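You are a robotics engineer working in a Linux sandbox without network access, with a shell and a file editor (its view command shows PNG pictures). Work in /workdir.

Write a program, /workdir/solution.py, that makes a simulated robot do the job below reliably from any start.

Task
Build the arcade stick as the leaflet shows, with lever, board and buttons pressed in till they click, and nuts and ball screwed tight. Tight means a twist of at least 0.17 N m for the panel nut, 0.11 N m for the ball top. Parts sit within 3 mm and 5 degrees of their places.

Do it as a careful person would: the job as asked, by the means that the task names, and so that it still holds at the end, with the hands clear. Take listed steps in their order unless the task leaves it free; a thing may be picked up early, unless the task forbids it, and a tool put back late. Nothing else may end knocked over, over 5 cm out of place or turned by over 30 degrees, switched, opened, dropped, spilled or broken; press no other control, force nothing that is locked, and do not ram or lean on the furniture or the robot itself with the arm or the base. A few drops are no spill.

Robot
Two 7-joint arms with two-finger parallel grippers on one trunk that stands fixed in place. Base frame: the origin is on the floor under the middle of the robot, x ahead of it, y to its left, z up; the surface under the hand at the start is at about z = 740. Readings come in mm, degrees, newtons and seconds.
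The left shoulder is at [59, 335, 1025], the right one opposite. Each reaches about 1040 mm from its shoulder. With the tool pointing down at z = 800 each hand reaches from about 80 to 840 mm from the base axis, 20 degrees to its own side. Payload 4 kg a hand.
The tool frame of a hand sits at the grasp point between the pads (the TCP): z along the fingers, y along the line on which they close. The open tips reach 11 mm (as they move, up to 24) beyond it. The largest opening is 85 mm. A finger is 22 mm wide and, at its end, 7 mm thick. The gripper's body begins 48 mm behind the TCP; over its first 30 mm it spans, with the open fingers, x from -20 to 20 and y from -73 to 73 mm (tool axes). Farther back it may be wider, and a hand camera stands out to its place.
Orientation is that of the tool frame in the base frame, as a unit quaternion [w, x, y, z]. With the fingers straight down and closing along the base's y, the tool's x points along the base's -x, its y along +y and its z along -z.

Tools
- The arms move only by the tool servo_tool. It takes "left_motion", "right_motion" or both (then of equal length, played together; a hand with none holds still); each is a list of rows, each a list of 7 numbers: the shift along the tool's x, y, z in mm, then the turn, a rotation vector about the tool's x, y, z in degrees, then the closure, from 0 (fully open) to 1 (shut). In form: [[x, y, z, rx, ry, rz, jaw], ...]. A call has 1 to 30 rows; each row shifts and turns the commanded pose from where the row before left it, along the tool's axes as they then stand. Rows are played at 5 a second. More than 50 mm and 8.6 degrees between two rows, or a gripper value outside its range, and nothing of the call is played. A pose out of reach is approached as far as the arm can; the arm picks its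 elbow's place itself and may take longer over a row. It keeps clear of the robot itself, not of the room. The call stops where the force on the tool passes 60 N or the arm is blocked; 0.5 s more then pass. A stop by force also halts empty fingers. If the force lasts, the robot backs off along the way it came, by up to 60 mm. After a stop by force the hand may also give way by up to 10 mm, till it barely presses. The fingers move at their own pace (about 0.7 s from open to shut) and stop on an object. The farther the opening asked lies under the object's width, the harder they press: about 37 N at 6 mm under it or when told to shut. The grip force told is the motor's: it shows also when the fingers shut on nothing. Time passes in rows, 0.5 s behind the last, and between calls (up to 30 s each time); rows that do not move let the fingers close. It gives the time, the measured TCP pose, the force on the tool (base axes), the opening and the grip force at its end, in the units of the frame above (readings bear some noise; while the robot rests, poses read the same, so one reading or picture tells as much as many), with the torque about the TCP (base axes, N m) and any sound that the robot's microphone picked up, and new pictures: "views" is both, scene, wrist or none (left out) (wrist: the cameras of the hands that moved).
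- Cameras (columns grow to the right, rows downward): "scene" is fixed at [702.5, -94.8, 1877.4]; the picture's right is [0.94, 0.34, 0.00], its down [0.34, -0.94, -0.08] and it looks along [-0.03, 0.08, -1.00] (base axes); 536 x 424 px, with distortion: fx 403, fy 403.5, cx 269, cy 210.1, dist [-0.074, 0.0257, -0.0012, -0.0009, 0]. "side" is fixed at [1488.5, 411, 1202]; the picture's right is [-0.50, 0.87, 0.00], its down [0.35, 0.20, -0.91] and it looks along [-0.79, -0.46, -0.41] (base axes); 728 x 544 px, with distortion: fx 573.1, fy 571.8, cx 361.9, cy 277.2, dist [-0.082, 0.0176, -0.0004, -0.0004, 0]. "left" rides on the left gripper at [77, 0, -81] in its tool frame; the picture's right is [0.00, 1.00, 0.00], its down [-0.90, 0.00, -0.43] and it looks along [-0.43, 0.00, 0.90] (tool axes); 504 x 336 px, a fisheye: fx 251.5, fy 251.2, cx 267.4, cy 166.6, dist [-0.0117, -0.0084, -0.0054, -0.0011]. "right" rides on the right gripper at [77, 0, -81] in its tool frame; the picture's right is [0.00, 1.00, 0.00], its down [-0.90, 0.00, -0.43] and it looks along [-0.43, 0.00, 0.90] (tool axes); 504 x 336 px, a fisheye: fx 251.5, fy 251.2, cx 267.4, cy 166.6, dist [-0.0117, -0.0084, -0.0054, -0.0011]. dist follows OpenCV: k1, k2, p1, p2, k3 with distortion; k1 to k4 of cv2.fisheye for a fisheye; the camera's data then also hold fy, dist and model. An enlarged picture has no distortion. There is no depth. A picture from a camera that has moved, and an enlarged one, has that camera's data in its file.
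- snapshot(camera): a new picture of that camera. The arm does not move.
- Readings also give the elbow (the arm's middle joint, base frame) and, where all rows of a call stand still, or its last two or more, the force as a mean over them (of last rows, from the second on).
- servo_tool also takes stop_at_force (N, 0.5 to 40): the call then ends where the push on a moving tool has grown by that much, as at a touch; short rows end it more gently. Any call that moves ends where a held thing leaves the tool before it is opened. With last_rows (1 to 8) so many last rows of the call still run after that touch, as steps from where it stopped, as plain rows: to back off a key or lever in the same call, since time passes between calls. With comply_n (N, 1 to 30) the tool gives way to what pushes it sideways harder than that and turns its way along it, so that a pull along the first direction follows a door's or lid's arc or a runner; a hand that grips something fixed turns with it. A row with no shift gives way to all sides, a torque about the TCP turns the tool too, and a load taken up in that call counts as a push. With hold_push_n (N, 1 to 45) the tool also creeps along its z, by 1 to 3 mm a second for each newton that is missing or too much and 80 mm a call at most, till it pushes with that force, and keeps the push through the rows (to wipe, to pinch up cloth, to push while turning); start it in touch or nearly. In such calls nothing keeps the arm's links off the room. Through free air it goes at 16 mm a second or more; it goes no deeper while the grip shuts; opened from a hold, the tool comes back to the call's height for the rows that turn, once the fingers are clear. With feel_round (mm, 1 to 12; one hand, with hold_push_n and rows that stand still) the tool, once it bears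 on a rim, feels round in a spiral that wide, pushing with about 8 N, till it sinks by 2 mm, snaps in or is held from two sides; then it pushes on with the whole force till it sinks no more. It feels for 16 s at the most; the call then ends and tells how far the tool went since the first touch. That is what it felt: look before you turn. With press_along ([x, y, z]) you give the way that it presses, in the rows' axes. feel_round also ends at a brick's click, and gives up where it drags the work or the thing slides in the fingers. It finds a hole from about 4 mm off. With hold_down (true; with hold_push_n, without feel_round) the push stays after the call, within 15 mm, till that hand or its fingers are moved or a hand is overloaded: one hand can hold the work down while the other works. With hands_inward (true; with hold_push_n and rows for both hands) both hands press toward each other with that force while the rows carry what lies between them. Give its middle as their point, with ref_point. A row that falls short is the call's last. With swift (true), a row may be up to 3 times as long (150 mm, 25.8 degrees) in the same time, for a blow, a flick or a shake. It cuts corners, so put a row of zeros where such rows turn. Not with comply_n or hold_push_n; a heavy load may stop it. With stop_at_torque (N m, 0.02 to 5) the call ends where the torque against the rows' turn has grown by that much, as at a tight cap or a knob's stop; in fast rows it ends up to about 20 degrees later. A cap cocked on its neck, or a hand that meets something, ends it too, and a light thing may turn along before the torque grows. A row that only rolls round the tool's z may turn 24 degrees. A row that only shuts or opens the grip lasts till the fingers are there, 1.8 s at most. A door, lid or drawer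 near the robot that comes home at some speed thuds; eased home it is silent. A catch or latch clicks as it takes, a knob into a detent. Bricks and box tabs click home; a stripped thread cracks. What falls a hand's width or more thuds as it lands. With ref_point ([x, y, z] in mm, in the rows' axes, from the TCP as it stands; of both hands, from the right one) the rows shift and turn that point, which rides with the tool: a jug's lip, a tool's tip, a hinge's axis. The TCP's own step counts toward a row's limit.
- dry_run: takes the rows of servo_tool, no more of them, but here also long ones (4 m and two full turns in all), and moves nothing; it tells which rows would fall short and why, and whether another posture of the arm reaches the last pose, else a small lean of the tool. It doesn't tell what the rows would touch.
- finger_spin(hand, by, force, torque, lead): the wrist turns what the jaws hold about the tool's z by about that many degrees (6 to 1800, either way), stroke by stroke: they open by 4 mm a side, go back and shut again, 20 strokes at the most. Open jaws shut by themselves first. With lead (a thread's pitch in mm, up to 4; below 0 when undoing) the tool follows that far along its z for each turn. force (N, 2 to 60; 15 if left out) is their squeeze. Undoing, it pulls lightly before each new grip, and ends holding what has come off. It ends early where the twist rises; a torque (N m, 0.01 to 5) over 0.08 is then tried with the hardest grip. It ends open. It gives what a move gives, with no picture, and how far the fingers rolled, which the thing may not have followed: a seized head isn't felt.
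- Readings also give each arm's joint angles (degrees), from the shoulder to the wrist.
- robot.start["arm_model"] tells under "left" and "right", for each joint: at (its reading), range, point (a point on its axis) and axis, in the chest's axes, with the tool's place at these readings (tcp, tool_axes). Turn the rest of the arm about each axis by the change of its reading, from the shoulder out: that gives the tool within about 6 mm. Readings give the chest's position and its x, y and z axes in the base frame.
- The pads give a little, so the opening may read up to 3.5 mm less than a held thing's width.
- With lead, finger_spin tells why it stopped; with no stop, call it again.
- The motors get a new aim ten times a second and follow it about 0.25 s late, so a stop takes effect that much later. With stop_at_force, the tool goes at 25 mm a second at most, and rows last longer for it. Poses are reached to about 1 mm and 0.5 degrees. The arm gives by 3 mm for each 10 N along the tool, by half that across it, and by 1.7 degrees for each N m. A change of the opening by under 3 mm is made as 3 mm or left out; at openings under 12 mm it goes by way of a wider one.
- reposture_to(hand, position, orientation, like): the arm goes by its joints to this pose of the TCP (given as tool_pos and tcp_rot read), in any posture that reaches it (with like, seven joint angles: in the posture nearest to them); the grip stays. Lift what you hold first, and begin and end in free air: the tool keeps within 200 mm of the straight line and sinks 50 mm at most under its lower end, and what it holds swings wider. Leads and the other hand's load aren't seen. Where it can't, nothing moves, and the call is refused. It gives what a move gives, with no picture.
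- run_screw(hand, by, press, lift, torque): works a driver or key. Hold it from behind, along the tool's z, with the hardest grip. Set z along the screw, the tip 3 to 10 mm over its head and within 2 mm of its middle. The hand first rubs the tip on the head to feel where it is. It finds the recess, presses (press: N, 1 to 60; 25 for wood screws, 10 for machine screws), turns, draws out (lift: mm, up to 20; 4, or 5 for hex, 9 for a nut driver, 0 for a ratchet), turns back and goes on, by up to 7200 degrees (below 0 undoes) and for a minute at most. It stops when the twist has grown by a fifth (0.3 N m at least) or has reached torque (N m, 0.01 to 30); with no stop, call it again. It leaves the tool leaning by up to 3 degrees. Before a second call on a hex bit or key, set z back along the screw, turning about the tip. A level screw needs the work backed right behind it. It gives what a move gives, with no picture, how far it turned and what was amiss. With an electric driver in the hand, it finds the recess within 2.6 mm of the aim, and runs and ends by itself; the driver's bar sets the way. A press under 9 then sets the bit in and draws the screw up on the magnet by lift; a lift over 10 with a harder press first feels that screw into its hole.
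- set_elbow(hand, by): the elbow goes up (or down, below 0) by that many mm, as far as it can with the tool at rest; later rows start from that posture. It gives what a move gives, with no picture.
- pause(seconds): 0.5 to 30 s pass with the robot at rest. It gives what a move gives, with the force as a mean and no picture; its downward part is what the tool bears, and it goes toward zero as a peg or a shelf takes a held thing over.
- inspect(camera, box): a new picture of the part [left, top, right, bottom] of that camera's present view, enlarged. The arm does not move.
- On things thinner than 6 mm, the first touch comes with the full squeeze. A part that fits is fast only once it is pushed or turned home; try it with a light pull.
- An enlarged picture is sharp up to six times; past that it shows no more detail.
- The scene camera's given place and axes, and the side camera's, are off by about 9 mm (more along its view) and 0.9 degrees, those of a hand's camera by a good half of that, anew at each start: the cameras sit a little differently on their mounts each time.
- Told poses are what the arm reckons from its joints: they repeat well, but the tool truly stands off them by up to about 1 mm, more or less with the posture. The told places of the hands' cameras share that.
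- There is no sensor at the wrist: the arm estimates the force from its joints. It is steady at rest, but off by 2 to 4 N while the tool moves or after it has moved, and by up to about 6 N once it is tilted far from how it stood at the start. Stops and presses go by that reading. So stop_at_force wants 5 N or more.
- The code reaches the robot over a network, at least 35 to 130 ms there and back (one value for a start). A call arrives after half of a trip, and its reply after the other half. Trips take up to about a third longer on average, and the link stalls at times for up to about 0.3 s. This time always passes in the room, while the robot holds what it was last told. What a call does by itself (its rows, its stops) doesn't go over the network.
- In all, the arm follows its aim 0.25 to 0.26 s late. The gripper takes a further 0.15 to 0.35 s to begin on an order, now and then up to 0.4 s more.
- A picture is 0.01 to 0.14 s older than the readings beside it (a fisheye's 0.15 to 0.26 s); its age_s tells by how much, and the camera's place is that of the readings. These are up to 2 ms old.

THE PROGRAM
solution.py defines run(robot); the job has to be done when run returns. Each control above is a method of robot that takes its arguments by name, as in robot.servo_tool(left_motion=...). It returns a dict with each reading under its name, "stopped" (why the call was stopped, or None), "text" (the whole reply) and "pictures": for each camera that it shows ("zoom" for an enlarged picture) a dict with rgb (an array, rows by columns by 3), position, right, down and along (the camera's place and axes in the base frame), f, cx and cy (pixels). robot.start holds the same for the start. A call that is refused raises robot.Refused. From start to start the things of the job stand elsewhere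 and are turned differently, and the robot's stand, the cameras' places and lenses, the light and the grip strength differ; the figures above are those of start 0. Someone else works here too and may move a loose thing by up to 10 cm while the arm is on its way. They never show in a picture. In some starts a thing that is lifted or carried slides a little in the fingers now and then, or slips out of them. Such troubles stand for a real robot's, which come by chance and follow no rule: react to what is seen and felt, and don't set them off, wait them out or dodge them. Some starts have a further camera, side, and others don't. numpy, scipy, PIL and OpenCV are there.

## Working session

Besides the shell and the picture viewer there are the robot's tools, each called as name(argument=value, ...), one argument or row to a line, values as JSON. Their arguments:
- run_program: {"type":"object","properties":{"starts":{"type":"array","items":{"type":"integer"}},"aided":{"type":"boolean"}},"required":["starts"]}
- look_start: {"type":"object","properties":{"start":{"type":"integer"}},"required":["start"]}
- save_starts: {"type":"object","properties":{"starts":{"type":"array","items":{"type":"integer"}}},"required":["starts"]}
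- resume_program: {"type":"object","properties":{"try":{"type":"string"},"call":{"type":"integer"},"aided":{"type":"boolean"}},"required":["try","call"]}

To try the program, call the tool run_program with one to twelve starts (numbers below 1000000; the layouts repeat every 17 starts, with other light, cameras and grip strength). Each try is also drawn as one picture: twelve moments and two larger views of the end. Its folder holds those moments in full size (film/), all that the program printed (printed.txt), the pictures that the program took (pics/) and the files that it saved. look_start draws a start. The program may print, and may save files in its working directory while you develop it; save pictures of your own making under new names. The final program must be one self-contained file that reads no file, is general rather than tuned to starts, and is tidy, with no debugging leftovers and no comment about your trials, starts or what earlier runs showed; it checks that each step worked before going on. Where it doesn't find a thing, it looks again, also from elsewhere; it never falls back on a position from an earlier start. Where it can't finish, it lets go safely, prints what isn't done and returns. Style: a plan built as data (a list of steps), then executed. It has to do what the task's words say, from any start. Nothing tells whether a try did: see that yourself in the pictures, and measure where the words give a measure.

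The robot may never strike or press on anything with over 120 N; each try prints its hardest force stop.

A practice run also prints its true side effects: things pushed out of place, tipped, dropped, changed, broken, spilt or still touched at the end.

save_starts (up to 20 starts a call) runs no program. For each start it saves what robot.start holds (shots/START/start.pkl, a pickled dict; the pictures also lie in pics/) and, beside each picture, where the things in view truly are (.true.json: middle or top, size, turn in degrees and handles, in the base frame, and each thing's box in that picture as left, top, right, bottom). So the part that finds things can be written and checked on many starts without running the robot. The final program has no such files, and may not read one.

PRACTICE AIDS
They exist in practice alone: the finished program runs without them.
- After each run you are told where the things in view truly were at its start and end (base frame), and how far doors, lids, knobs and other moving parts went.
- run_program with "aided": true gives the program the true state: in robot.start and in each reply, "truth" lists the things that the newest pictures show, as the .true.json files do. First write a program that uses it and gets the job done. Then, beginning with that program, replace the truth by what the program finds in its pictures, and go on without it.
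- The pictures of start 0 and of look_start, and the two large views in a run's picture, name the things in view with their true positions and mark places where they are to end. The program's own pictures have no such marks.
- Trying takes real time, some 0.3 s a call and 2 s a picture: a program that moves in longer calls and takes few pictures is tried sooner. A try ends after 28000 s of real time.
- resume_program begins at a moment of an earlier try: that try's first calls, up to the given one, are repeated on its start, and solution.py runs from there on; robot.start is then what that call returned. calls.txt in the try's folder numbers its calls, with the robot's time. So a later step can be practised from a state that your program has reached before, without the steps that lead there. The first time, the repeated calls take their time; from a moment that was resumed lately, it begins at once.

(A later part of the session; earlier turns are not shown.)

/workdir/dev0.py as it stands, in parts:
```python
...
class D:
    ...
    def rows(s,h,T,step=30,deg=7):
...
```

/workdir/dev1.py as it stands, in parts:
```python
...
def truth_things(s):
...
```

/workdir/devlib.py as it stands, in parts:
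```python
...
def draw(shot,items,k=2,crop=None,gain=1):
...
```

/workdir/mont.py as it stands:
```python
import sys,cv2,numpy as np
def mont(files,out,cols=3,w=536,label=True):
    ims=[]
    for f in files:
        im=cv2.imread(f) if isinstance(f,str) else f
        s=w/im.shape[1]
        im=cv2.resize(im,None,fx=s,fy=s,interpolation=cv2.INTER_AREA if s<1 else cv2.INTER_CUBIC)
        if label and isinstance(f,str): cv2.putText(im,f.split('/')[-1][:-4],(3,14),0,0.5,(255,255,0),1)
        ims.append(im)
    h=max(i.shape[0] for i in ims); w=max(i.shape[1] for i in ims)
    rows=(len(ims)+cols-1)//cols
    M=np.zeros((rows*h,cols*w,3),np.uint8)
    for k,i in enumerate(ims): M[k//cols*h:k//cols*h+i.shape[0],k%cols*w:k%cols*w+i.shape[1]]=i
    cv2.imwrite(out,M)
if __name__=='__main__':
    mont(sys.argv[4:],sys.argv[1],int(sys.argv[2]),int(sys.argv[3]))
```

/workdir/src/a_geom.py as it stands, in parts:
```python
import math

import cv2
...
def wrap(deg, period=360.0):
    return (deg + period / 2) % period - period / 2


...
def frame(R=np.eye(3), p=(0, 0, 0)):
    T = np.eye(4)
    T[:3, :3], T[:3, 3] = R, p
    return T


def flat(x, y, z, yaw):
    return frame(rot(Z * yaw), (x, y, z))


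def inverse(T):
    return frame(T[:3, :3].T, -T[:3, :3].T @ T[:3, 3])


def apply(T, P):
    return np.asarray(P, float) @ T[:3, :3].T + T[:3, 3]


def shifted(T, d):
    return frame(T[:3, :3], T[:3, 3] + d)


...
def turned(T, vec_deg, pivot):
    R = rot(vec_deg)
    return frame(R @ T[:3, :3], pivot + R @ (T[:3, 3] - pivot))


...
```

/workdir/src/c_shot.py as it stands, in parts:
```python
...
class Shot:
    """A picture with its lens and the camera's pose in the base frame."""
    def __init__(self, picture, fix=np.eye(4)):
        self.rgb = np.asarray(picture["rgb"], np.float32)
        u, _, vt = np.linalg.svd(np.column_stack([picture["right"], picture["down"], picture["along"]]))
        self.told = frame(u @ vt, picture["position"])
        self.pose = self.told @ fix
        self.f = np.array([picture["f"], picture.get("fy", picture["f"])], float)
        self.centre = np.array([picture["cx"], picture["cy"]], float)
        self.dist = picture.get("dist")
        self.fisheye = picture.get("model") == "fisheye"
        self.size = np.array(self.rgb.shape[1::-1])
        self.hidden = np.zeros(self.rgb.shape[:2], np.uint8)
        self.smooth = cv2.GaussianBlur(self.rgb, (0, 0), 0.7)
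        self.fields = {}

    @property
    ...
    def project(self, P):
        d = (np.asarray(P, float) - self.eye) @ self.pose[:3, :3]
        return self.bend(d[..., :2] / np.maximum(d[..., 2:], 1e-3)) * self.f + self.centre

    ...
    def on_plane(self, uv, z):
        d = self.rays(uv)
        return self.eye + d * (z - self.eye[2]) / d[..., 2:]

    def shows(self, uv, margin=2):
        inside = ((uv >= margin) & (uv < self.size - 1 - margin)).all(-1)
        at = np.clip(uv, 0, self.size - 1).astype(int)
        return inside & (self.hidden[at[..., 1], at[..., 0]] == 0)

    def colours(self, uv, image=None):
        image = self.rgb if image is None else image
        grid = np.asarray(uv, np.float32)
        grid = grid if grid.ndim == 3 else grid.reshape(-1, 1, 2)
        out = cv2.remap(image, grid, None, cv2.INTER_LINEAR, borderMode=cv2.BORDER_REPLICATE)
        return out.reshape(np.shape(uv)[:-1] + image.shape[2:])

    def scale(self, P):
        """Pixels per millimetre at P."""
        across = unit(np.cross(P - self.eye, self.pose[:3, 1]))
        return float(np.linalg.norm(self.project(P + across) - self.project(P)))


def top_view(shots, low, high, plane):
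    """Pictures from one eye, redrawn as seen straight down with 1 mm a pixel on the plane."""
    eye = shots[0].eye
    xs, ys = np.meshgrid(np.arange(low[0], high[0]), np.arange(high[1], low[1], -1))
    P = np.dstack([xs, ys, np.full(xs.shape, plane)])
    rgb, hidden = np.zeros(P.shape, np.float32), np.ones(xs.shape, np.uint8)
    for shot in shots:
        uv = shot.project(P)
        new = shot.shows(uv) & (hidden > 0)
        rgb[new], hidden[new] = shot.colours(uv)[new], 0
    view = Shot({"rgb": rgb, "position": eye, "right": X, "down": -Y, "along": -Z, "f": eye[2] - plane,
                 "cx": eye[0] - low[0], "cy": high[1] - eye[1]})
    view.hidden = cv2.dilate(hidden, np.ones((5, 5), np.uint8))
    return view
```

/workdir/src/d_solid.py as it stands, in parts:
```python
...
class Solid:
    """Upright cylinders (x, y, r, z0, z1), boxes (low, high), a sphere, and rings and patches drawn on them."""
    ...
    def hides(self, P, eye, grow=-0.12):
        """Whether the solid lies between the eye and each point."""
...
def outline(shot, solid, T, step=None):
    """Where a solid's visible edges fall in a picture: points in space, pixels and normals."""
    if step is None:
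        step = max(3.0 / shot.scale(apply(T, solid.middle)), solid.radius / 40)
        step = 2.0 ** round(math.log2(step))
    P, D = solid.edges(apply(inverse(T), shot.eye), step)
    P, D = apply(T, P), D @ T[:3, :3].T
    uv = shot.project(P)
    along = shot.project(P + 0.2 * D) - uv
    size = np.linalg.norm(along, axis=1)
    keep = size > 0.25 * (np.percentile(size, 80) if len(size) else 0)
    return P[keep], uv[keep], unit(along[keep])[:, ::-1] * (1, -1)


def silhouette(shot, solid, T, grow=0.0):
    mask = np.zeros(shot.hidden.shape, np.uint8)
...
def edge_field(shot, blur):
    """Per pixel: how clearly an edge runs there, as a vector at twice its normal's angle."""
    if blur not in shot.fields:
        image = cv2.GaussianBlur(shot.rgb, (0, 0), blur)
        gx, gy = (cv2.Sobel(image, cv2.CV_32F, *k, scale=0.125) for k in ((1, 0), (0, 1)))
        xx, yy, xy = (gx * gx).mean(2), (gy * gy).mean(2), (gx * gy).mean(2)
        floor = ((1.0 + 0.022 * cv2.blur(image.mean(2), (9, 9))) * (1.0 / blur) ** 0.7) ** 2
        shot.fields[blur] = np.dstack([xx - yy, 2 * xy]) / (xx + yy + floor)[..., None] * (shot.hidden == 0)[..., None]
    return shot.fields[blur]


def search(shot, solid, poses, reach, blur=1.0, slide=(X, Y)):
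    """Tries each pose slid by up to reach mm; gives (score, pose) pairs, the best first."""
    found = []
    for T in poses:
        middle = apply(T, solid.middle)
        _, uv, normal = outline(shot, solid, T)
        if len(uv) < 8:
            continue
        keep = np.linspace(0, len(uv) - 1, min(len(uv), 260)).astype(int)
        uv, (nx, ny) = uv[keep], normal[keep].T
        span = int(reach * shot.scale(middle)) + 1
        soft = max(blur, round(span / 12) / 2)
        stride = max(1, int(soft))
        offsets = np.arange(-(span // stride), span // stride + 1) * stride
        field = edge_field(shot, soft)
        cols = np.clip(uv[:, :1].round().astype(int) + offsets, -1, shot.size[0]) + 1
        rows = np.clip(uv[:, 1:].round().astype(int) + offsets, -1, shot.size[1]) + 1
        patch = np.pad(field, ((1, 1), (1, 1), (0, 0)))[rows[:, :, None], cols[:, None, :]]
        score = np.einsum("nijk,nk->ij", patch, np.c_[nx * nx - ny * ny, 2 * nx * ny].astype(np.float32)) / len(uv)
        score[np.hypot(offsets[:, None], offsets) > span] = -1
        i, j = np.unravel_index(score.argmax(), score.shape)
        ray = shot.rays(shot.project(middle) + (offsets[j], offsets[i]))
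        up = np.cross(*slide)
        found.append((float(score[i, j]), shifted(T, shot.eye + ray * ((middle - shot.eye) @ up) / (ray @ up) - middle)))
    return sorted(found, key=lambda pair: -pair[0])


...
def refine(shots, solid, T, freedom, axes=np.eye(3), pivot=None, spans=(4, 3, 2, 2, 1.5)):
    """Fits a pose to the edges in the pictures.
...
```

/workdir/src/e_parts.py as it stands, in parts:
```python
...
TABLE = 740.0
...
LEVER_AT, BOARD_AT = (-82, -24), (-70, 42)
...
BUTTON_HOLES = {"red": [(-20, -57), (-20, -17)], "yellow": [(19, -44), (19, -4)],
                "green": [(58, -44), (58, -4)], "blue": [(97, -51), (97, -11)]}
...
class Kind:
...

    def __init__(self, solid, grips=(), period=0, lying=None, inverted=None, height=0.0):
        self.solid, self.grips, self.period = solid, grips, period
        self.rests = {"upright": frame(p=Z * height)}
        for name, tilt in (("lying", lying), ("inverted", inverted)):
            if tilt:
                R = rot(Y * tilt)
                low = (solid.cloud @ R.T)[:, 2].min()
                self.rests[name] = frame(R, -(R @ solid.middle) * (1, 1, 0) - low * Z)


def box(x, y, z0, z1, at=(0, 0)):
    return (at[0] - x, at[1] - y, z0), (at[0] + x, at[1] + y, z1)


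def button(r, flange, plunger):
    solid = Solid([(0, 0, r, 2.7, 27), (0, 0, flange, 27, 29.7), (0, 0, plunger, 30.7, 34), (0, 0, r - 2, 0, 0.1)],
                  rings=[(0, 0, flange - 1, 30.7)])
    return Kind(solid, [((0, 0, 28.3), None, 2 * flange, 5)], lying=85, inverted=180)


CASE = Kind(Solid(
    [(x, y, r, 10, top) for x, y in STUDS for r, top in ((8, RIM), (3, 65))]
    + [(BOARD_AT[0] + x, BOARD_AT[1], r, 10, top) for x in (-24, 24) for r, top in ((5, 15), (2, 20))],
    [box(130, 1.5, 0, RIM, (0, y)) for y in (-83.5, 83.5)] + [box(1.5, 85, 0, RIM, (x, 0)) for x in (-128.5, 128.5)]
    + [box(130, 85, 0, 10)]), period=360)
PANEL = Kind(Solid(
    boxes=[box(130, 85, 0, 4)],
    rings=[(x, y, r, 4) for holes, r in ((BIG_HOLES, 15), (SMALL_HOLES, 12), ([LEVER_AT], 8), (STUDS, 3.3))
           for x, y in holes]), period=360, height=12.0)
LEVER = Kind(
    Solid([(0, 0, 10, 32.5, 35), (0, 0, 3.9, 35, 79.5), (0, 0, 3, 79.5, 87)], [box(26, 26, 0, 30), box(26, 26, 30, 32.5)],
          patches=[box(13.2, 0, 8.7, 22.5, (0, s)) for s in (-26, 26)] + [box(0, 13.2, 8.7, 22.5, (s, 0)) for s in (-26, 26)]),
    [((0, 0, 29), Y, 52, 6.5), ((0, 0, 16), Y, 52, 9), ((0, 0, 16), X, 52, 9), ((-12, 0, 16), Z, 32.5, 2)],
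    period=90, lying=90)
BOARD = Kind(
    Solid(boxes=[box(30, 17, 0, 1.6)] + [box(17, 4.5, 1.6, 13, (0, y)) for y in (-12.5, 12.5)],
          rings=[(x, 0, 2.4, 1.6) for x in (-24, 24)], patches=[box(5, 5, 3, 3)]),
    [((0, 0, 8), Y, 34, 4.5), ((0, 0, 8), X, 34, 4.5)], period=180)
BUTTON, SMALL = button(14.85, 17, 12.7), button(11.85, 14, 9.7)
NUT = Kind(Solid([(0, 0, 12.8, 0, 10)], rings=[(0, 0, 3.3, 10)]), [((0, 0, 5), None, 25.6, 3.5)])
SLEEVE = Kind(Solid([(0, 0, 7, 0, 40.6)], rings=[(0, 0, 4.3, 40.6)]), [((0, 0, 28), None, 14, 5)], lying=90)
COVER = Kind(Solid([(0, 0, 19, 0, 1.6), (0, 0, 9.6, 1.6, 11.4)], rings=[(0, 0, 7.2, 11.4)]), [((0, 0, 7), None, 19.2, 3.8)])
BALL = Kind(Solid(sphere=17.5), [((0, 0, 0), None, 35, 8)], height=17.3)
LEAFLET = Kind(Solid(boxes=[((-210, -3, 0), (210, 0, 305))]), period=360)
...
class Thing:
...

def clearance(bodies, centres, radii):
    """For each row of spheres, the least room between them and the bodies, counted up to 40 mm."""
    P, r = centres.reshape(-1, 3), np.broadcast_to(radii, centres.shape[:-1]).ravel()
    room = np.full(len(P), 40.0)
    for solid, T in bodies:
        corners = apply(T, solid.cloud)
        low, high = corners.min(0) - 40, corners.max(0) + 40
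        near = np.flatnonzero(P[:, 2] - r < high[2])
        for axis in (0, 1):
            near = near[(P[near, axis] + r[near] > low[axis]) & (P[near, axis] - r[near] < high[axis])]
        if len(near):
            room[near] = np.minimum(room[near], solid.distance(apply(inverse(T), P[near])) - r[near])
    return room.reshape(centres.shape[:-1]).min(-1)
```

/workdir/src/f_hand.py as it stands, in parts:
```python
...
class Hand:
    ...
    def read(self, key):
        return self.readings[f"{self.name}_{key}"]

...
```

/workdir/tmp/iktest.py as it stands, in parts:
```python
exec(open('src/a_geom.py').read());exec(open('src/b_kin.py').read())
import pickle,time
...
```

View /workdir/tmp/a.png

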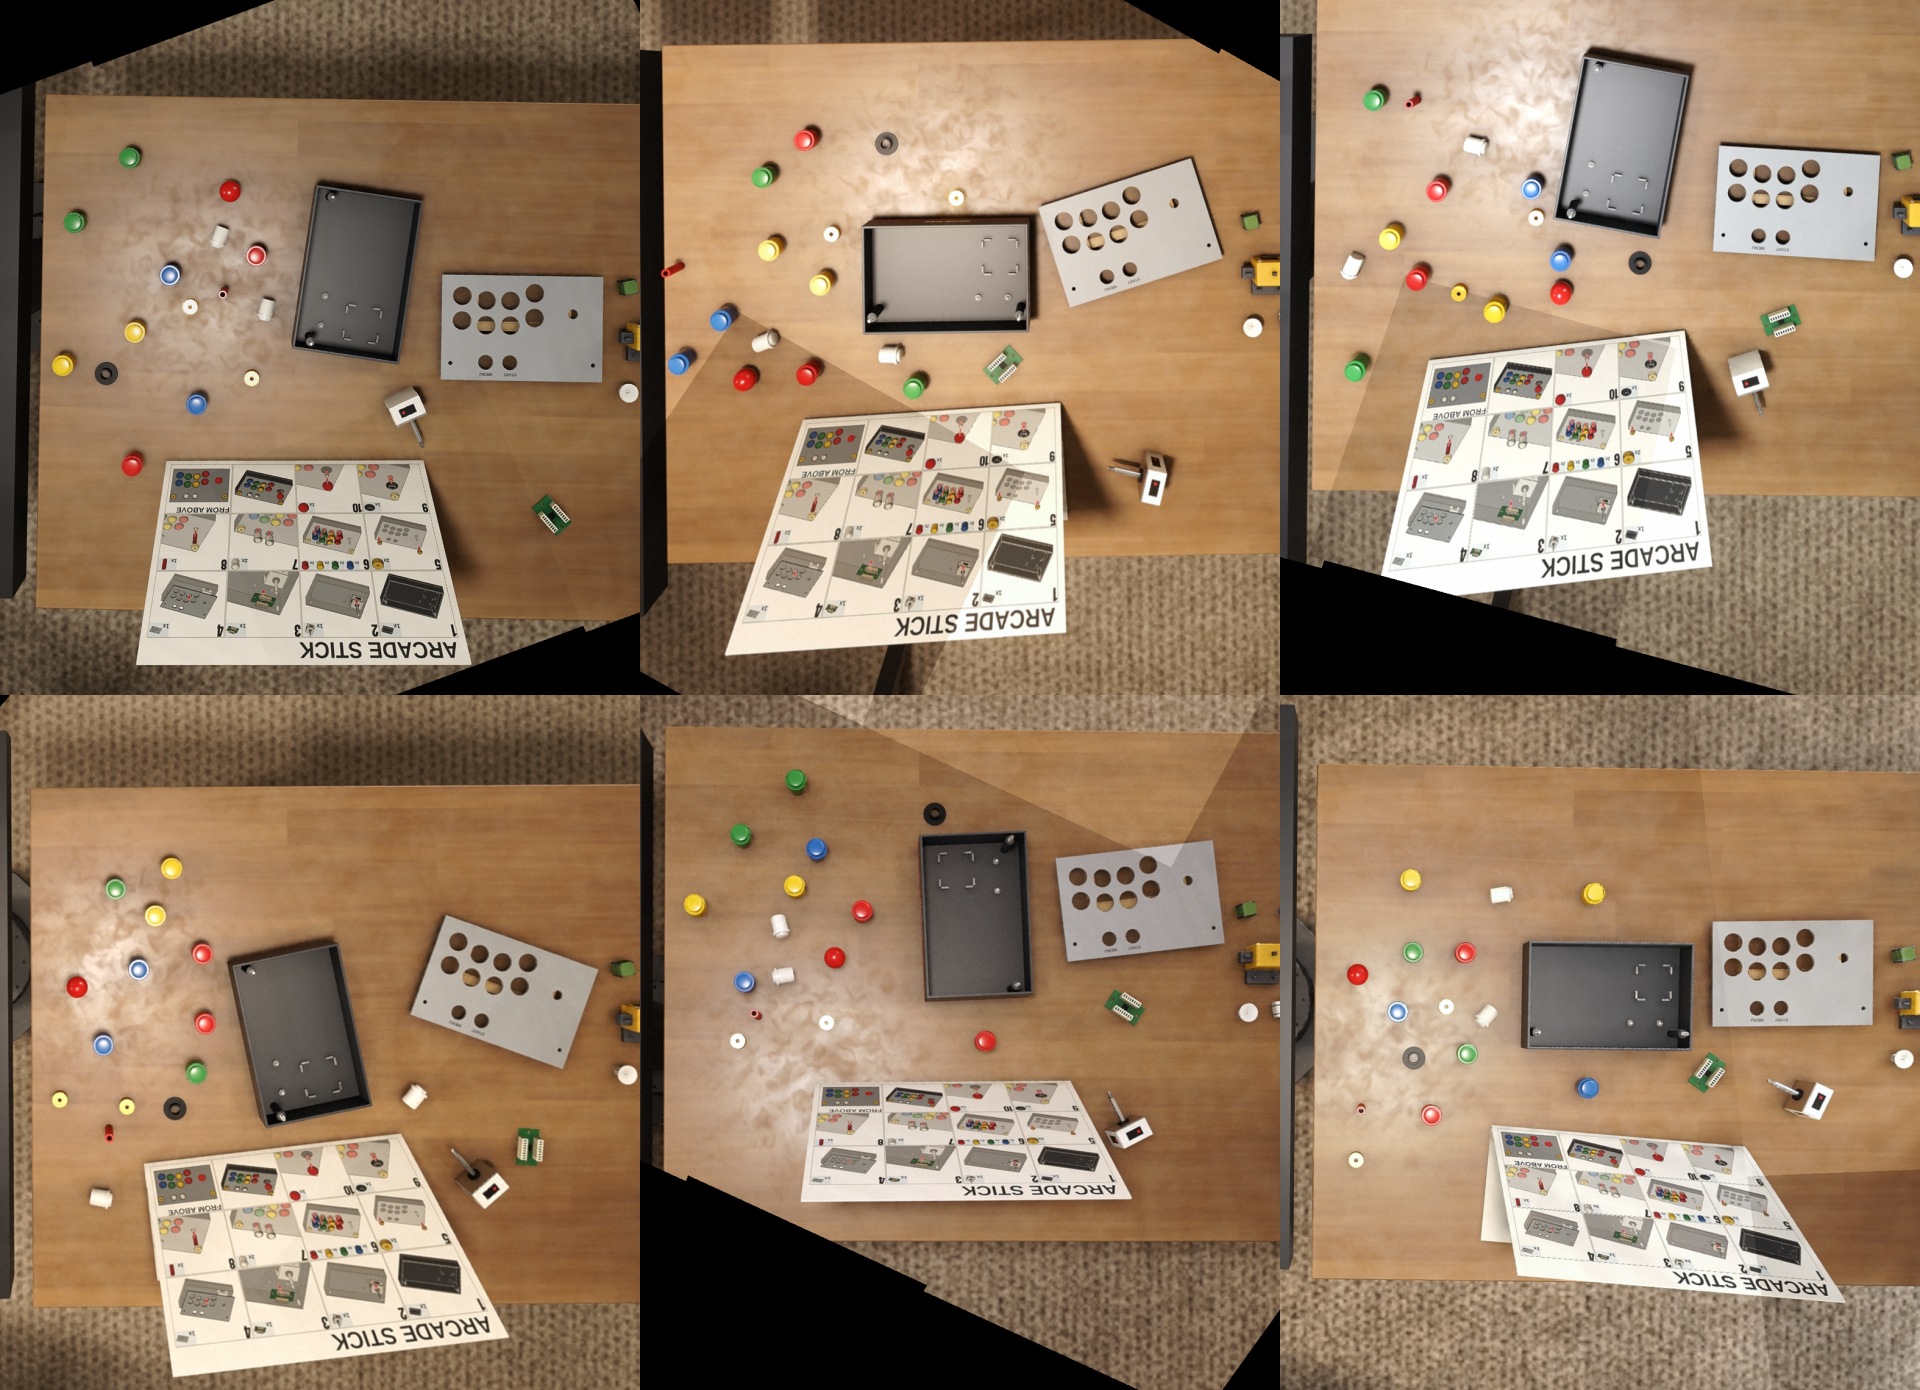

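```bash
cd /workdir && python3 - <<'E'
s=open('src/c_shot.py').read()
i=s.index('def top_view')
s=s[:i]+'''def top_view(whole, tiles, low, high, plane):
    """A picture and its enlarged tiles, redrawn as seen straight down with 1 mm a pixel on the plane."""
    eye = whole.eye
    xs, ys = np.meshgrid(np.arange(low[0], high[0]), np.arange(high[1], low[1], -1))
    P = np.dstack([xs, ys, np.full(xs.shape, plane)]).astype(np.float32)
    uv = whole.project(P)
    rgb, seen = whole.colours(uv), whole.shows(uv)
    plain = rgb.copy()
    for tile in tiles:
        uv = tile.project(P)
        inside = tile.shows(uv, 4) & seen
        if inside.sum() > 500:
            sharp = tile.colours(uv)[inside]
            rgb[inside] = sharp * np.median((plain[inside][::7] + 1) / (sharp[::7] + 1), axis=0)
    view = Shot({"rgb": rgb, "position": eye, "right": X, "down": -Y, "along": -Z, "f": eye[2] - plane,
                 "cx": eye[0] - low[0], "cy": high[1] - eye[1]})
    view.hidden = (~seen).astype(np.uint8)
    return view


def ramp(value, off, on):
    return np.clip((value - off) / (on - off), 0, 1)


def tints(shot):
    """Per pixel, how much it looks like each of the kit's colours, as against the table round it."""
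    if "tints" not in shot.fields:
        image = np.clip(shot.smooth, 1, 255)
        hue, sat, value = cv2.split(cv2.cvtColor(image / 255, cv2.COLOR_RGB2HSV))
        woody = (shot.hidden == 0) & (sat > 0.3) & (value > 0.15) & (hue > 14) & (hue < 40)
        wood = np.median(hue[woody]) if woody.sum() > 500 else 28.0
        small = cv2.resize(image, None, fx=0.125, fy=0.125, interpolation=cv2.INTER_AREA).astype(np.uint8)
        ground = cv2.resize(cv2.medianBlur(small, 15), tuple(shot.size.tolist())) + 1.0
        hue = wrap(hue - wood)
        out = {"red": ramp(hue, -11, -17) * ramp(hue, -65, -50) * ramp(sat, 0.25, 0.4),
               "yellow": ramp(hue, 7, 12) * ramp(hue, 45, 35) * ramp(sat, 0.15, 0.3),
               "green": ramp(np.abs(hue - 100), 60, 45) * ramp(sat, 0.12, 0.25),
               "blue": ramp(np.abs(wrap(hue + 170)), 40, 25) * ramp(sat, 0.12, 0.25)}
        out = {name: tint * ramp(value, 0.05, 0.1) for name, tint in out.items()}
        neutral = np.maximum(ramp(sat, 0.42, 0.28), ramp(value, 0.16, 0.1))
        out["white"] = ramp(image[..., 2] / ground[..., 2], 1.08, 1.25) * neutral
        out["black"] = ramp(image[..., 0] / ground[..., 0], 0.85, 0.7) * neutral
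        out["brass"] = np.maximum(out["yellow"], out["white"])
        out["grey"] = neutral
        shot.fields["tints"] = {name: (tint * (shot.hidden == 0)).astype(np.float32) for name, tint in out.items()}
    return shot.fields["tints"]
'''
open('src/c_shot.py','w').write(s)
s=open('src/d_solid.py').read()
s=s.replace('''        shot.fields[blur] = np.dstack([xx - yy, 2 * xy]) / (xx + yy + floor)[..., None] * (shot.hidden == 0)[..., None]''',
'''        field = np.dstack([xx - yy, 2 * xy]) / (xx + yy + floor)[..., None] * (shot.hidden == 0)[..., None]
        shot.fields[blur] = np.pad(field, ((1, 1), (1, 1), (0, 0)))''')
s=s.replace('''np.pad(field, ((1, 1), (1, 1), (0, 0)))[rows[:, :, None], cols[:, None, :]]''','field[rows[:, :, None], cols[:, None, :]]')
s=s.replace('"""Per pixel: how clearly an edge runs there, as a vector at twice its normal\'s angle."""','"""Per pixel, with a blank border: how clearly an edge runs there, as a vector at twice its normal\'s angle."""')
open('src/d_solid.py','w').write(s)
E
python3 - <<'E'
exec(open('dev1.py').read())
from mont import mont
ims=[]
COL={'red':(0,0,255),'yellow':(0,255,255),'green':(0,255,0),'blue':(255,80,0),'white':(255,255,255),'black':(160,0,160)}
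def tv(v):
    t=tints(v);return np.clip(sum(t[k][...,None]*np.array(c) for k,c in COL.items())+.15*v.rgb[...,::-1],0,255).astype(np.uint8)
for s in (17,18,21):
    d=pickle.load(open(f'runs/011_start{s}/data.pkl','rb'))
    t=time.time();v=top_view(Shot(d['start']['scene']),[Shot(p) for p in d['tiles']],(150,-420),(1200,420),740);print(time.time()-t)
    ims.append(tv(v))
mont(ims,'tmp/a.png',3,600)
ims=[]
for s,h,i in ((17,'left',0),(18,'right',2),(19,'left',1),(21,'right',0)):
    d=pickle.load(open(f'runs/011_start{s}/data.pkl','rb'));v=Shot(d[h][i]);ims+=[v.rgb.astype(np.uint8)[...,::-1],tv(v)]
mont(ims,'tmp/b.png',4,450)
cv2.imwrite('tmp/a.png',np.vstack([cv2.imread('tmp/a.png'),cv2.imread('tmp/b.png')]))
E
```

```text
0.9122931957244873
0.8813207149505615
0.817793607711792
```

View /workdir/tmp/a.png

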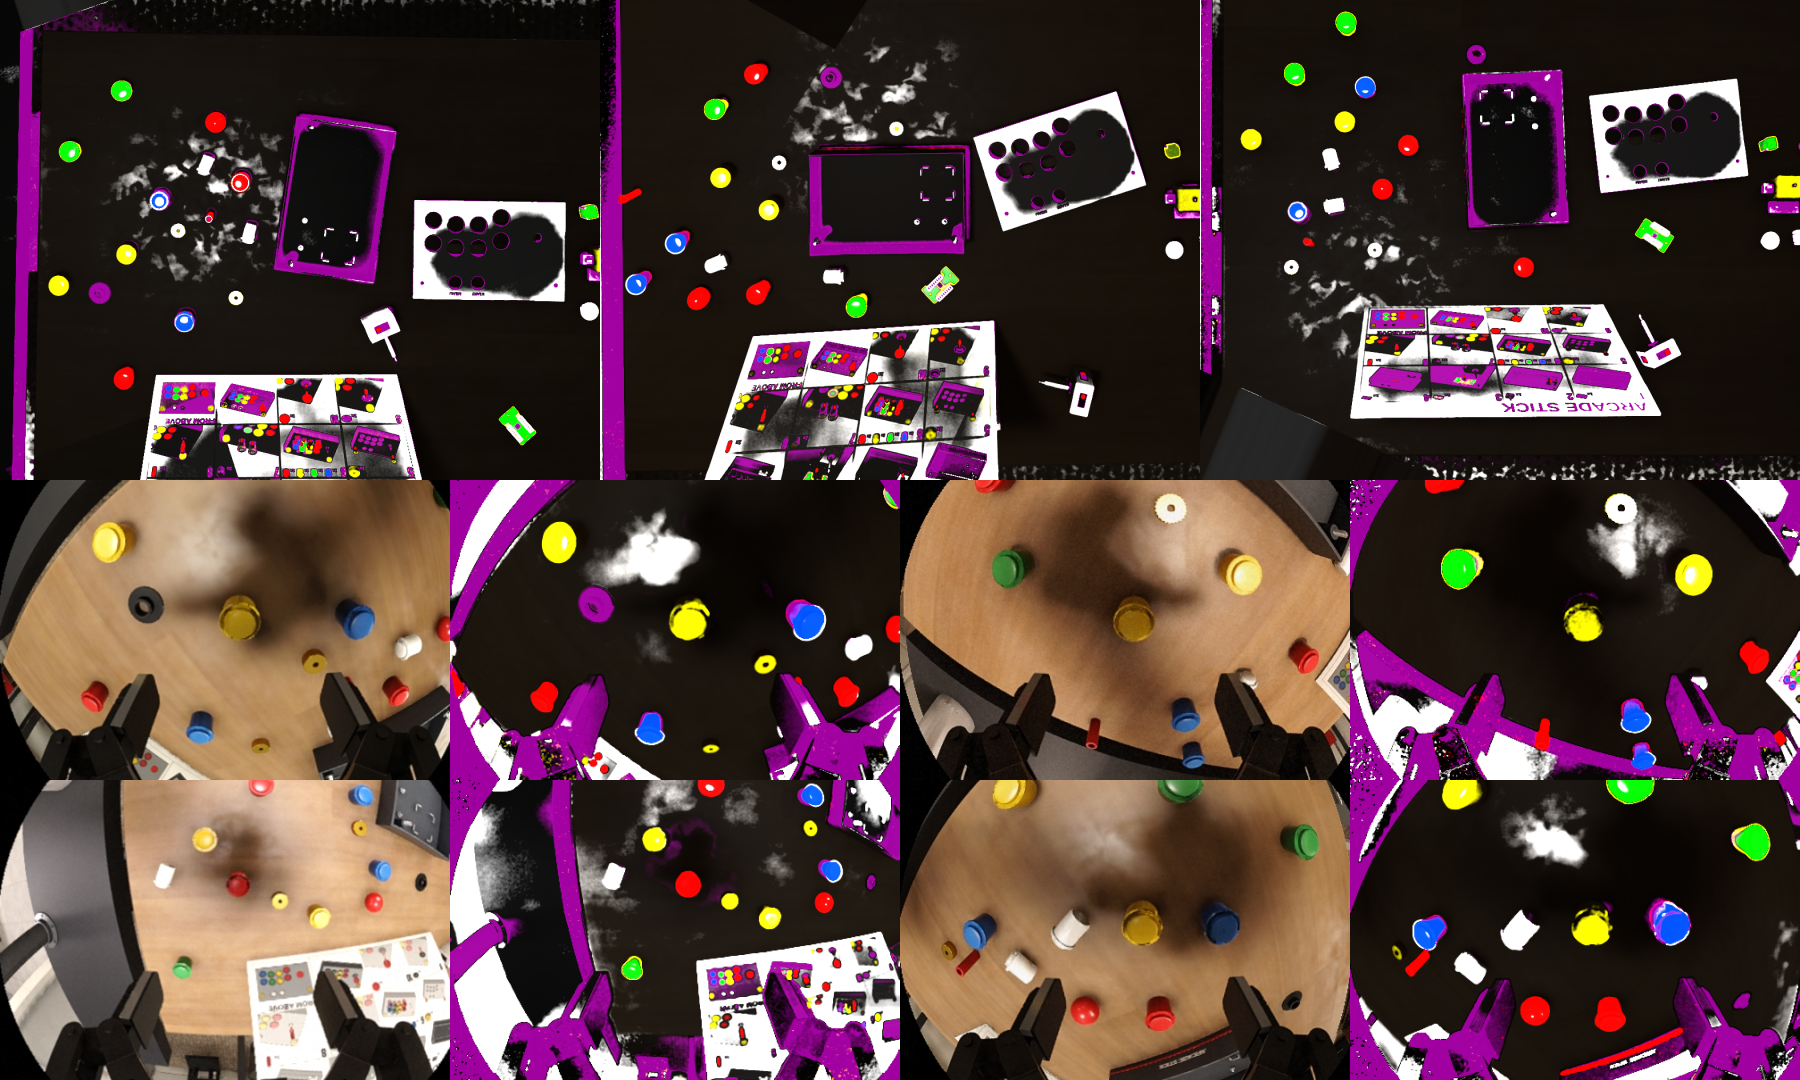

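```bash
cd /workdir && python3 - <<'E'
s=open('src/c_shot.py').read()
s=s.replace('''        self.fields = {}
''','''        self.fields, self.blockers = {}, []
''')
open('src/c_shot.py','w').write(s)
s=open('src/d_solid.py').read()
s=s.replace('''    keep = size > 0.25 * (np.percentile(size, 80) if len(size) else 0)
''','''    keep = size > 0.25 * (np.percentile(size, 80) if len(size) else 0)
    for blocker, place in shot.blockers:
        back = inverse(place)
        keep &= ~blocker.hides(apply(back, P), apply(back, shot.eye), 0.8)
''')
open('src/d_solid.py','w').write(s)
s=open('src/e_parts.py').read()
s=s.replace('''    + [box(130, 85, 0, 10)]), period=360)
''','''    + [box(130, 85, 0, 10)]), period=360)
CASE_MARKS = Solid(CASE.solid.cylinders, [
    box(*size, 10, 16.5, np.add(LEVER_AT, np.multiply(at, (i, j))))
    for i in (-1, 1) for j in (-1, 1) for size, at in (((6, 1.5), (23.5, 28)), ((1.5, 6), (28, 23.5)))])
''')
open('src/e_parts.py','w').write(s)
E
cat > src/g_sight.py <<'E'


# ---------------------------------------------------------------- finding things

SURE = 0.3


def colour_share(shot, thing, T):
    """How much of its silhouette has the thing's colour, and how little of what is just round it."""
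    solid, tint = thing.kind.solid, tints(shot)[thing.colour]
    inside = (silhouette(shot, solid, T, -1.0) > 0) & (shot.hidden == 0)
    if inside.sum() < 10:
        return 0.0
    share = min(1.0, tint[inside].mean() / 0.6 + (0.25 if thing.kind in (LEVER, BOARD, COVER) else 0))
    if thing.colour in BUTTON_HOLES:
        band = silhouette(shot, solid, T, 7.0) > silhouette(shot, solid, T, 2.5)
        share *= 1 - tint[band].mean() if band.any() else 1
    return float(share)


def yaws_for(kind, rest, reach):
    period = kind.period if rest == "upright" else kind.period if rest == "inverted" else 360
    step = np.clip(700 / kind.solid.radius, 7, 20)
    return [0.0] if not period else np.linspace(0, period, math.ceil(period / step), endpoint=False)


def fit_resting(shot, kind, poses, reach):
    """The best of the poses, slid and turned on the surface that they rest on: (support, pose)."""
    solid, turns = kind.solid, len(poses) > 1 or bool(kind.period) or abs(poses[0][2, 2]) < 0.7
    best = 0.0, poses[0]
    for _, T in search(shot, solid, poses, reach)[:3]:
        step = min(4.0, 250 / solid.radius)
        near = [turned(T, Z * step * k, apply(T, solid.middle)) for k in (range(-2, 3) if turns else [0])]
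        for _, T in search(shot, solid, near, 3 + reach / 6)[:1]:
            T, support = refine([shot], solid, T, [4, 4, 0, 0, 0, 4 * turns])
            best = max(best, (support, T), key=lambda pair: pair[0])
    return best


def case_facing(shot, T):
    """The case's outline is the same after half a turn; its studs, pegs and brackets are not."""
    options = [T, T @ flat(0, 0, 0, 180)]
    return max(options, key=lambda T: sum(score for score, _ in search(shot, CASE_MARKS, [T], 5)))


def blobs(view, colour, radius, allowed, count):
    """Pixels where there is a patch of this colour and about this size."""
    tint, k = tints(view)[colour], max(1, int(radius / 12))
    tint = cv2.resize(tint, None, fx=1 / k, fy=1 / k, interpolation=cv2.INTER_AREA)
    heat = cv2.GaussianBlur(tint, (0, 0), radius / 2 / k) - 0.7 * cv2.GaussianBlur(tint, (0, 0), radius * 1.1 / k)
    heat = cv2.resize(heat, tuple(view.size.tolist())) * allowed
    found = []
    while len(found) < count and heat.max() > 0.08:
        v, u = np.unravel_index(heat.argmax(), heat.shape)
        found.append(np.array([u, v], float))
        cv2.circle(heat, (int(u), int(v)), int(radius * 1.1 + 4), 0, -1)
    return found


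def sightings(view, thing, allowed, count, floor=TABLE):
    """Places in a top view where the thing may be: (score, pose) pairs."""
    kind, out = thing.kind, []
    radius = 0.7 * kind.solid.radius
    for uv in blobs(view, thing.colour, radius, allowed, count):
        for rest, lie in kind.rests.items():
            middle = apply(lie, kind.solid.middle)
            spot = view.on_plane(uv, floor + middle[2]) - middle[2] * Z
            poses = [flat(*spot, yaw) @ shifted(lie, -middle * (1, 1, 0)) for yaw in yaws_for(kind, rest, radius)]
            support, T = fit_resting(view, kind, poses, 6 + 0.6 * radius)
            score = support * colour_share(view, thing, T) * (0.85 if rest != kind.usual else 1)
            out.append((score, case_facing(view, T) if kind is CASE and score > SURE else T))
    return sorted(out, key=lambda pair: -pair[0])


def identify(view, things, allowed, floor=TABLE):
    """Gives each thing the best place in the view that no other has a better claim to: {thing: (score, pose)}."""
    found, allowed = {}, allowed.astype(np.float32)
    for group in ([t for t in things if t.kind.solid.radius > 50], [t for t in things if t.kind.solid.radius <= 50]):
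        claims, seen = [], {}
        for thing in group:
            key = thing.kind, thing.colour
            if key not in seen:
                alike = sum(t.colour == thing.colour for t in group)
                seen[key] = sightings(view, thing, allowed, alike + (4 if thing.colour in BUTTON_HOLES else 7), floor)
            claims += [(score, thing, T) for score, T in seen[key] if score > SURE]
        for score, thing, T in sorted(claims, key=lambda claim: -claim[0]):
            u, v = np.clip(view.project(apply(T, thing.kind.solid.middle)), 0, view.size - 1).astype(int)
            if thing not in found and allowed[v, u]:
                found[thing] = score, T
                allowed *= 1 - silhouette(view, thing.kind.solid, T, 3.0)
    return found


def adjust_camera(observations, marks, looseness, spread):
    """Finds how a camera sits off its told pose, from (shot, mark's index, pixel) observations of level marks.

    looseness: by how many mm the marks may be off. Gives the camera's correction and the marks.
    """
    def misses(x):
        fix, P = frame(rot(x[3:6]), x[:3]), marks + np.c_[x[6:].reshape(-1, 2), np.zeros(len(marks))]
        out = [0.3 * x[:6] / spread, 0.3 * x[6:] / looseness]
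        for shot, i, uv in observations:
            shot.pose = shot.told @ fix
            out.append((shot.project(P[i]) - uv) / shot.scale(P[i]))
        return np.concatenate(out)

    x = least_squares(misses, np.zeros(6 + 2 * len(marks)), loss="cauchy", f_scale=0.6,
                      x_scale=np.r_[spread, np.full(2 * len(marks), looseness)]).x
    residue = np.abs(misses(x)[len(x):])
    return frame(rot(x[3:6]), x[:3]), marks + np.c_[x[6:].reshape(-1, 2), np.zeros(len(marks))], residue
E
python3 - <<'E'
s=open('/workdir/src/e_parts.py').read()
s=s.replace("def __init__(self, solid, grips=(), period=0, lying=None, inverted=None, height=0.0):\n        self.solid, self.grips, self.period = solid, grips, period","def __init__(self, solid, grips=(), period=0, lying=None, inverted=None, height=0.0, usual=\"upright\"):\n        self.solid, self.grips, self.period, self.usual = solid, grips, period, usual")
s=s.replace("def button(r, flange, plunger):","def button(r, flange, plunger, usual):").replace("lying=85, inverted=180)","lying=85, inverted=180, usual=usual)")
s=s.replace("button(14.85, 17, 12.7), button(11.85, 14, 9.7)",'button(14.85, 17, 12.7, "upright"), button(11.85, 14, 9.7, "lying")').replace("period=90, lying=90)",'period=90, lying=90, usual="lying")')
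s=s.replace('''def clearance(''','''def kit():
    things = [Thing("leaflet", LEAFLET, "grey"), Thing("case", CASE, "grey"), Thing("lever", LEVER, "white"),
              Thing("board", BOARD, "green"), Thing("panel", PANEL, "grey"), Thing("sleeve", SLEEVE, "red"),
              Thing("dust cover", COVER, "black"), Thing("ball", BALL, "red")]
    for _ in range(2):
        things += [Thing("nut", NUT, "brass"), Thing("small button", SMALL, "white")]
        things += [Thing(colour + " button", BUTTON, colour) for colour in BUTTON_HOLES]
    return things


def clearance(''')
open('/workdir/src/e_parts.py','w').write(s)
E
cat > tmp/t_survey.py <<'E'
exec(open('dev1.py').read())
from mont import mont
ims=[]
for s in map(int,sys.argv[1:]):
    d=pickle.load(open(f'runs/011_start{s}/data.pkl','rb'))
    v=top_view(Shot(d['start']['scene']),[Shot(p) for p in d['tiles']],(170,-700),(1250,620),740)
    P=v.on_plane(np.dstack(np.meshgrid(np.arange(v.size[0]),np.arange(v.size[1]))),740)
    allowed=(np.hypot(P[...,0]-59,abs(P[...,1])-335)<1060)
    th=kit();t=time.time();F=identify(v,th,allowed);tt=truth_things(s)
    o=f'{s} {time.time()-t:.1f}s'
    for t in th:
        if t not in F: o+=f' [{t.name} MISSING]';continue
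        t.pose=F[t][1];c=[u for u in tt if u.kind is t.kind];e=''
        if c:
            u=min(c,key=lambda u:np.linalg.norm(u.middle-t.middle));e=f' d{np.linalg.norm(u.middle-t.middle):.0f}'
            if t.kind.period: e+=f' a{wrap(gap(u.pose,t.pose)[1],t.kind.period if t.rest=="upright" else 360):.0f}'
        o+=f' | {t.name[:7]} {F[t][0]:.2f}{e}{"" if t.rest==t.kind.usual else " "+t.rest.upper()}'
    print(o)
    ims.append(draw(v,[(t.kind.solid,t.pose) for t in th if t in F],1)[150:1150])
mont(ims,'tmp/a.png',3,640)
E
python3 tmp/t_survey.py 17 18 19 20 21 22
```

```text
17 37.7s | leaflet 0.65 d9 a1 | case 0.71 d18 a0 | lever 0.79 d14 a0 | board 0.94 d19 a1 | panel 0.93 d19 a1 | sleeve 0.64 d16 | dust co 0.89 d13 | ball 0.97 | nut 0.89 | small b 0.46 d14 | red but 0.72 d11 | yellow  0.70 d14 | green b 0.81 d18 | blue bu 0.75 d12 | nut 0.32 | small b 0.39 d113 UPRIGHT | red but 0.70 d17 | yellow  0.69 d14 | green b 0.80 d20 | blue bu 0.59 d16
18 41.1s | leaflet 0.72 d8 a0 | case 0.61 d19 a1 [lever MISSING] | board 0.74 d18 a1 | panel 0.96 d17 a1 | sleeve 0.70 d26 | dust co 0.33 d416 | ball 0.91 | nut 0.73 | small b 0.73 d24 | red but 0.74 d24 | yellow  0.59 d23 | green b 0.66 d25 | blue bu 0.68 d25 | nut 0.35 | small b 0.60 d21 | red but 0.62 d21 | yellow  0.56 d22 | green b 0.64 d19 | blue bu 0.64 d24
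19 39.1s | leaflet 0.71 d11 a0 [case MISSING] | lever 0.86 d10 a1 | board 0.90 d11 a0 | panel 0.89 d10 a1 | sleeve 0.86 d7 | dust co 0.87 d8 | ball 0.92 | nut 0.88 | small b 0.70 d5 | red but 0.69 d7 | yellow  0.65 d7 | green b 0.69 d7 | blue bu 0.69 d7 [nut MISSING] | small b 0.61 d7 | red but 0.63 d5 | yellow  0.61 d5 | green b 0.67 d5 | blue bu 0.67 d7
20 39.9s | leaflet 0.56 d17 a0 | case 0.70 d2 a1 [lever MISSING] | board 0.69 d6 a1 | panel 0.83 d4 a0 | sleeve 0.83 d4 | dust co 0.83 d4 | ball 0.98 | nut 0.91 | small b 0.64 d4 | red but 0.71 d2 | yellow  0.84 d1 | green b 0.71 d3 | blue bu 0.72 d2 | nut 0.82 | small b 0.43 d199 | red but 0.63 d1 | yellow  0.65 d0 | green b 0.61 d1 INVERTED | blue bu 0.49 d1
21 38.1s | leaflet 0.57 d11 a1 | case 0.59 d12 a0 [lever MISSING] | board 0.76 d19 a1 | panel 0.49 d17 a0 | sleeve 0.69 d13 | dust co 0.83 d13 | ball 0.82 [nut MISSING] | small b 0.62 d12 | red but 0.75 d13 | yellow  0.70 d11 | green b 0.69 d11 | blue bu 0.70 d12 [nut MISSING] | small b 0.44 d605 | red but 0.56 d95 | yellow  0.67 d12 | green b 0.65 d11 | blue bu 0.70 d12
22 46.6s | leaflet 0.52 d39 a2 | case 0.63 d29 a1 [lever MISSING] | board 0.83 d29 a-1 | panel 0.81 d27 a0 [sleeve MISSING] | dust co 0.79 d34 | ball 0.98 | nut 0.42 | small b 0.59 d33 | red but 0.87 d35 | yellow  0.72 d31 | green b 0.89 d33 | blue bu 0.74 d31 | nut 0.33 | small b 0.37 d35 | red but 0.75 d33 | yellow  0.64 d35 | green b 0.74 d32 | blue bu 0.53 d34
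```

```bash
cd /workdir && python3 - <<'E'
s=open('src/c_shot.py').read()
s=s.replace('''    def scale(self, P):''','''    def crop(self, uv, half):
        """The part of a distortion-free picture round a pixel."""
        (x0, y0), (x1, y1) = np.maximum(uv - half, 0).astype(int), (uv + half).astype(int)
        part = copy.copy(self)
        part.rgb, part.smooth, part.hidden = (a[y0:y1, x0:x1].copy() for a in (self.rgb, self.smooth, self.hidden))
        part.centre, part.size = self.centre - (x0, y0), np.array(part.hidden.shape[::-1])
        part.fields = {"tints": {name: tint[y0:y1, x0:x1] for name, tint in tints(self).items()}}
        return part

    def scale(self, P):''')
open('src/c_shot.py','w').write(s)
s=open('src/a_geom.py').read()
s=s.replace('import math\n','import copy\nimport math\n')
open('src/a_geom.py','w').write(s)
s=open('src/g_sight.py').read()
s=s.replace('''        for rest, lie in kind.rests.items():
            middle = apply(lie, kind.solid.middle)''','''        part = view.crop(uv, 1.7 * kind.solid.radius + 25)
        for rest, lie in kind.rests.items():
            middle = apply(lie, kind.solid.middle)''')
s=s.replace("fit_resting(view, kind, poses, 6","fit_resting(part, kind, poses, 6").replace("colour_share(view, thing, T) *","colour_share(part, thing, T) *").replace("case_facing(view, T) if","case_facing(part, T) if")
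open('src/g_sight.py','w').write(s)
E
cat > tmp/t_dbg.py <<'E'
exec(open('dev1.py').read())
from mont import mont
ims=[]
for s,name in [a.split(':') for a in sys.argv[1:]]:
    d=pickle.load(open(f'runs/011_start{s}/data.pkl','rb'))
    v=top_view(Shot(d['start']['scene']),[Shot(p) for p in d['tiles']],(170,-700),(1250,620),740)
    P=v.on_plane(np.dstack(np.meshgrid(np.arange(v.size[0]),np.arange(v.size[1]))),740)
    allowed=(np.hypot(P[...,0]-59,abs(P[...,1])-335)<1060).astype(np.float32)
    th=[t for t in kit() if t.name.startswith(name)][0]
    if th.kind.solid.radius<50:
        for u in truth_things(int(s)):
            if u.kind.solid.radius>50: allowed*=1-silhouette(v,u.kind.solid,u.pose,22)
    t=time.time();S=sightings(v,th,allowed,9);print(s,name,round(time.time()-t,1),[(round(a,2),round(colour_share(v,th,T),2)) for a,T in S[:5]])
    for a,T in S[:4]: ims.append(draw(v,[(th.kind.solid,T)],200,(apply(T,th.kind.solid.middle),th.kind.solid.radius*1.5+10)))
mont(ims,'tmp/a.png',8,200)
E
python3 tmp/t_dbg.py 18:lever 20:lever 19:case 17:nut 21:nut 17:small 18:dust 22:sleeve 21:small 21:red
```

```text
18 lever 7.9 [(0.53, 1.0), (0.51, 1.0), (0.48, 1.0), (0.45, 1.0), (0.39, 1.0)]
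20 lever 9.6 [(0.51, 0.98), (0.48, 1.0), (0.37, 1.0), (0.33, 1.0), (0.28, 1.0)]
19 case 11.1 [(0.36, 1.0), (0.29, 1.0), (0.28, 1.0), (0.28, 1.0), (0.26, 1.0)]
17 nut 0.2 [(0.89, 1.0), (0.41, 1.0), (0.41, 1.0), (0.35, 1.0), (0.35, 1.0)]
21 nut 0.2 [(0.44, 0.82), (0.43, 0.79), (0.4, 1.0), (0.32, 1.0), (0.29, 1.0)]
17 small 1.2 [(0.51, 0.83), (0.47, 1.0), (0.47, 0.86), (0.44, 0.79), (0.39, 1.0)]
18 dust 0.3 [(0.33, 1.0), (0.33, 1.0), (0.3, 1.0), (0.3, 1.0), (0.24, 1.0)]
22 sleeve 0.7 [(0.31, 0.69), (0.31, 0.69), (0.31, 0.69), (0.3, 0.72), (0.3, 0.62)]
21 small 1.2 [(0.62, 1.0), (0.43, 0.79), (0.37, 1.0), (0.34, 1.0), (0.33, 1.0)]
21 red 1.3 [(0.76, 1.0), (0.75, 1.0), (0.75, 1.0), (0.72, 1.0), (0.72, 1.0)]
```

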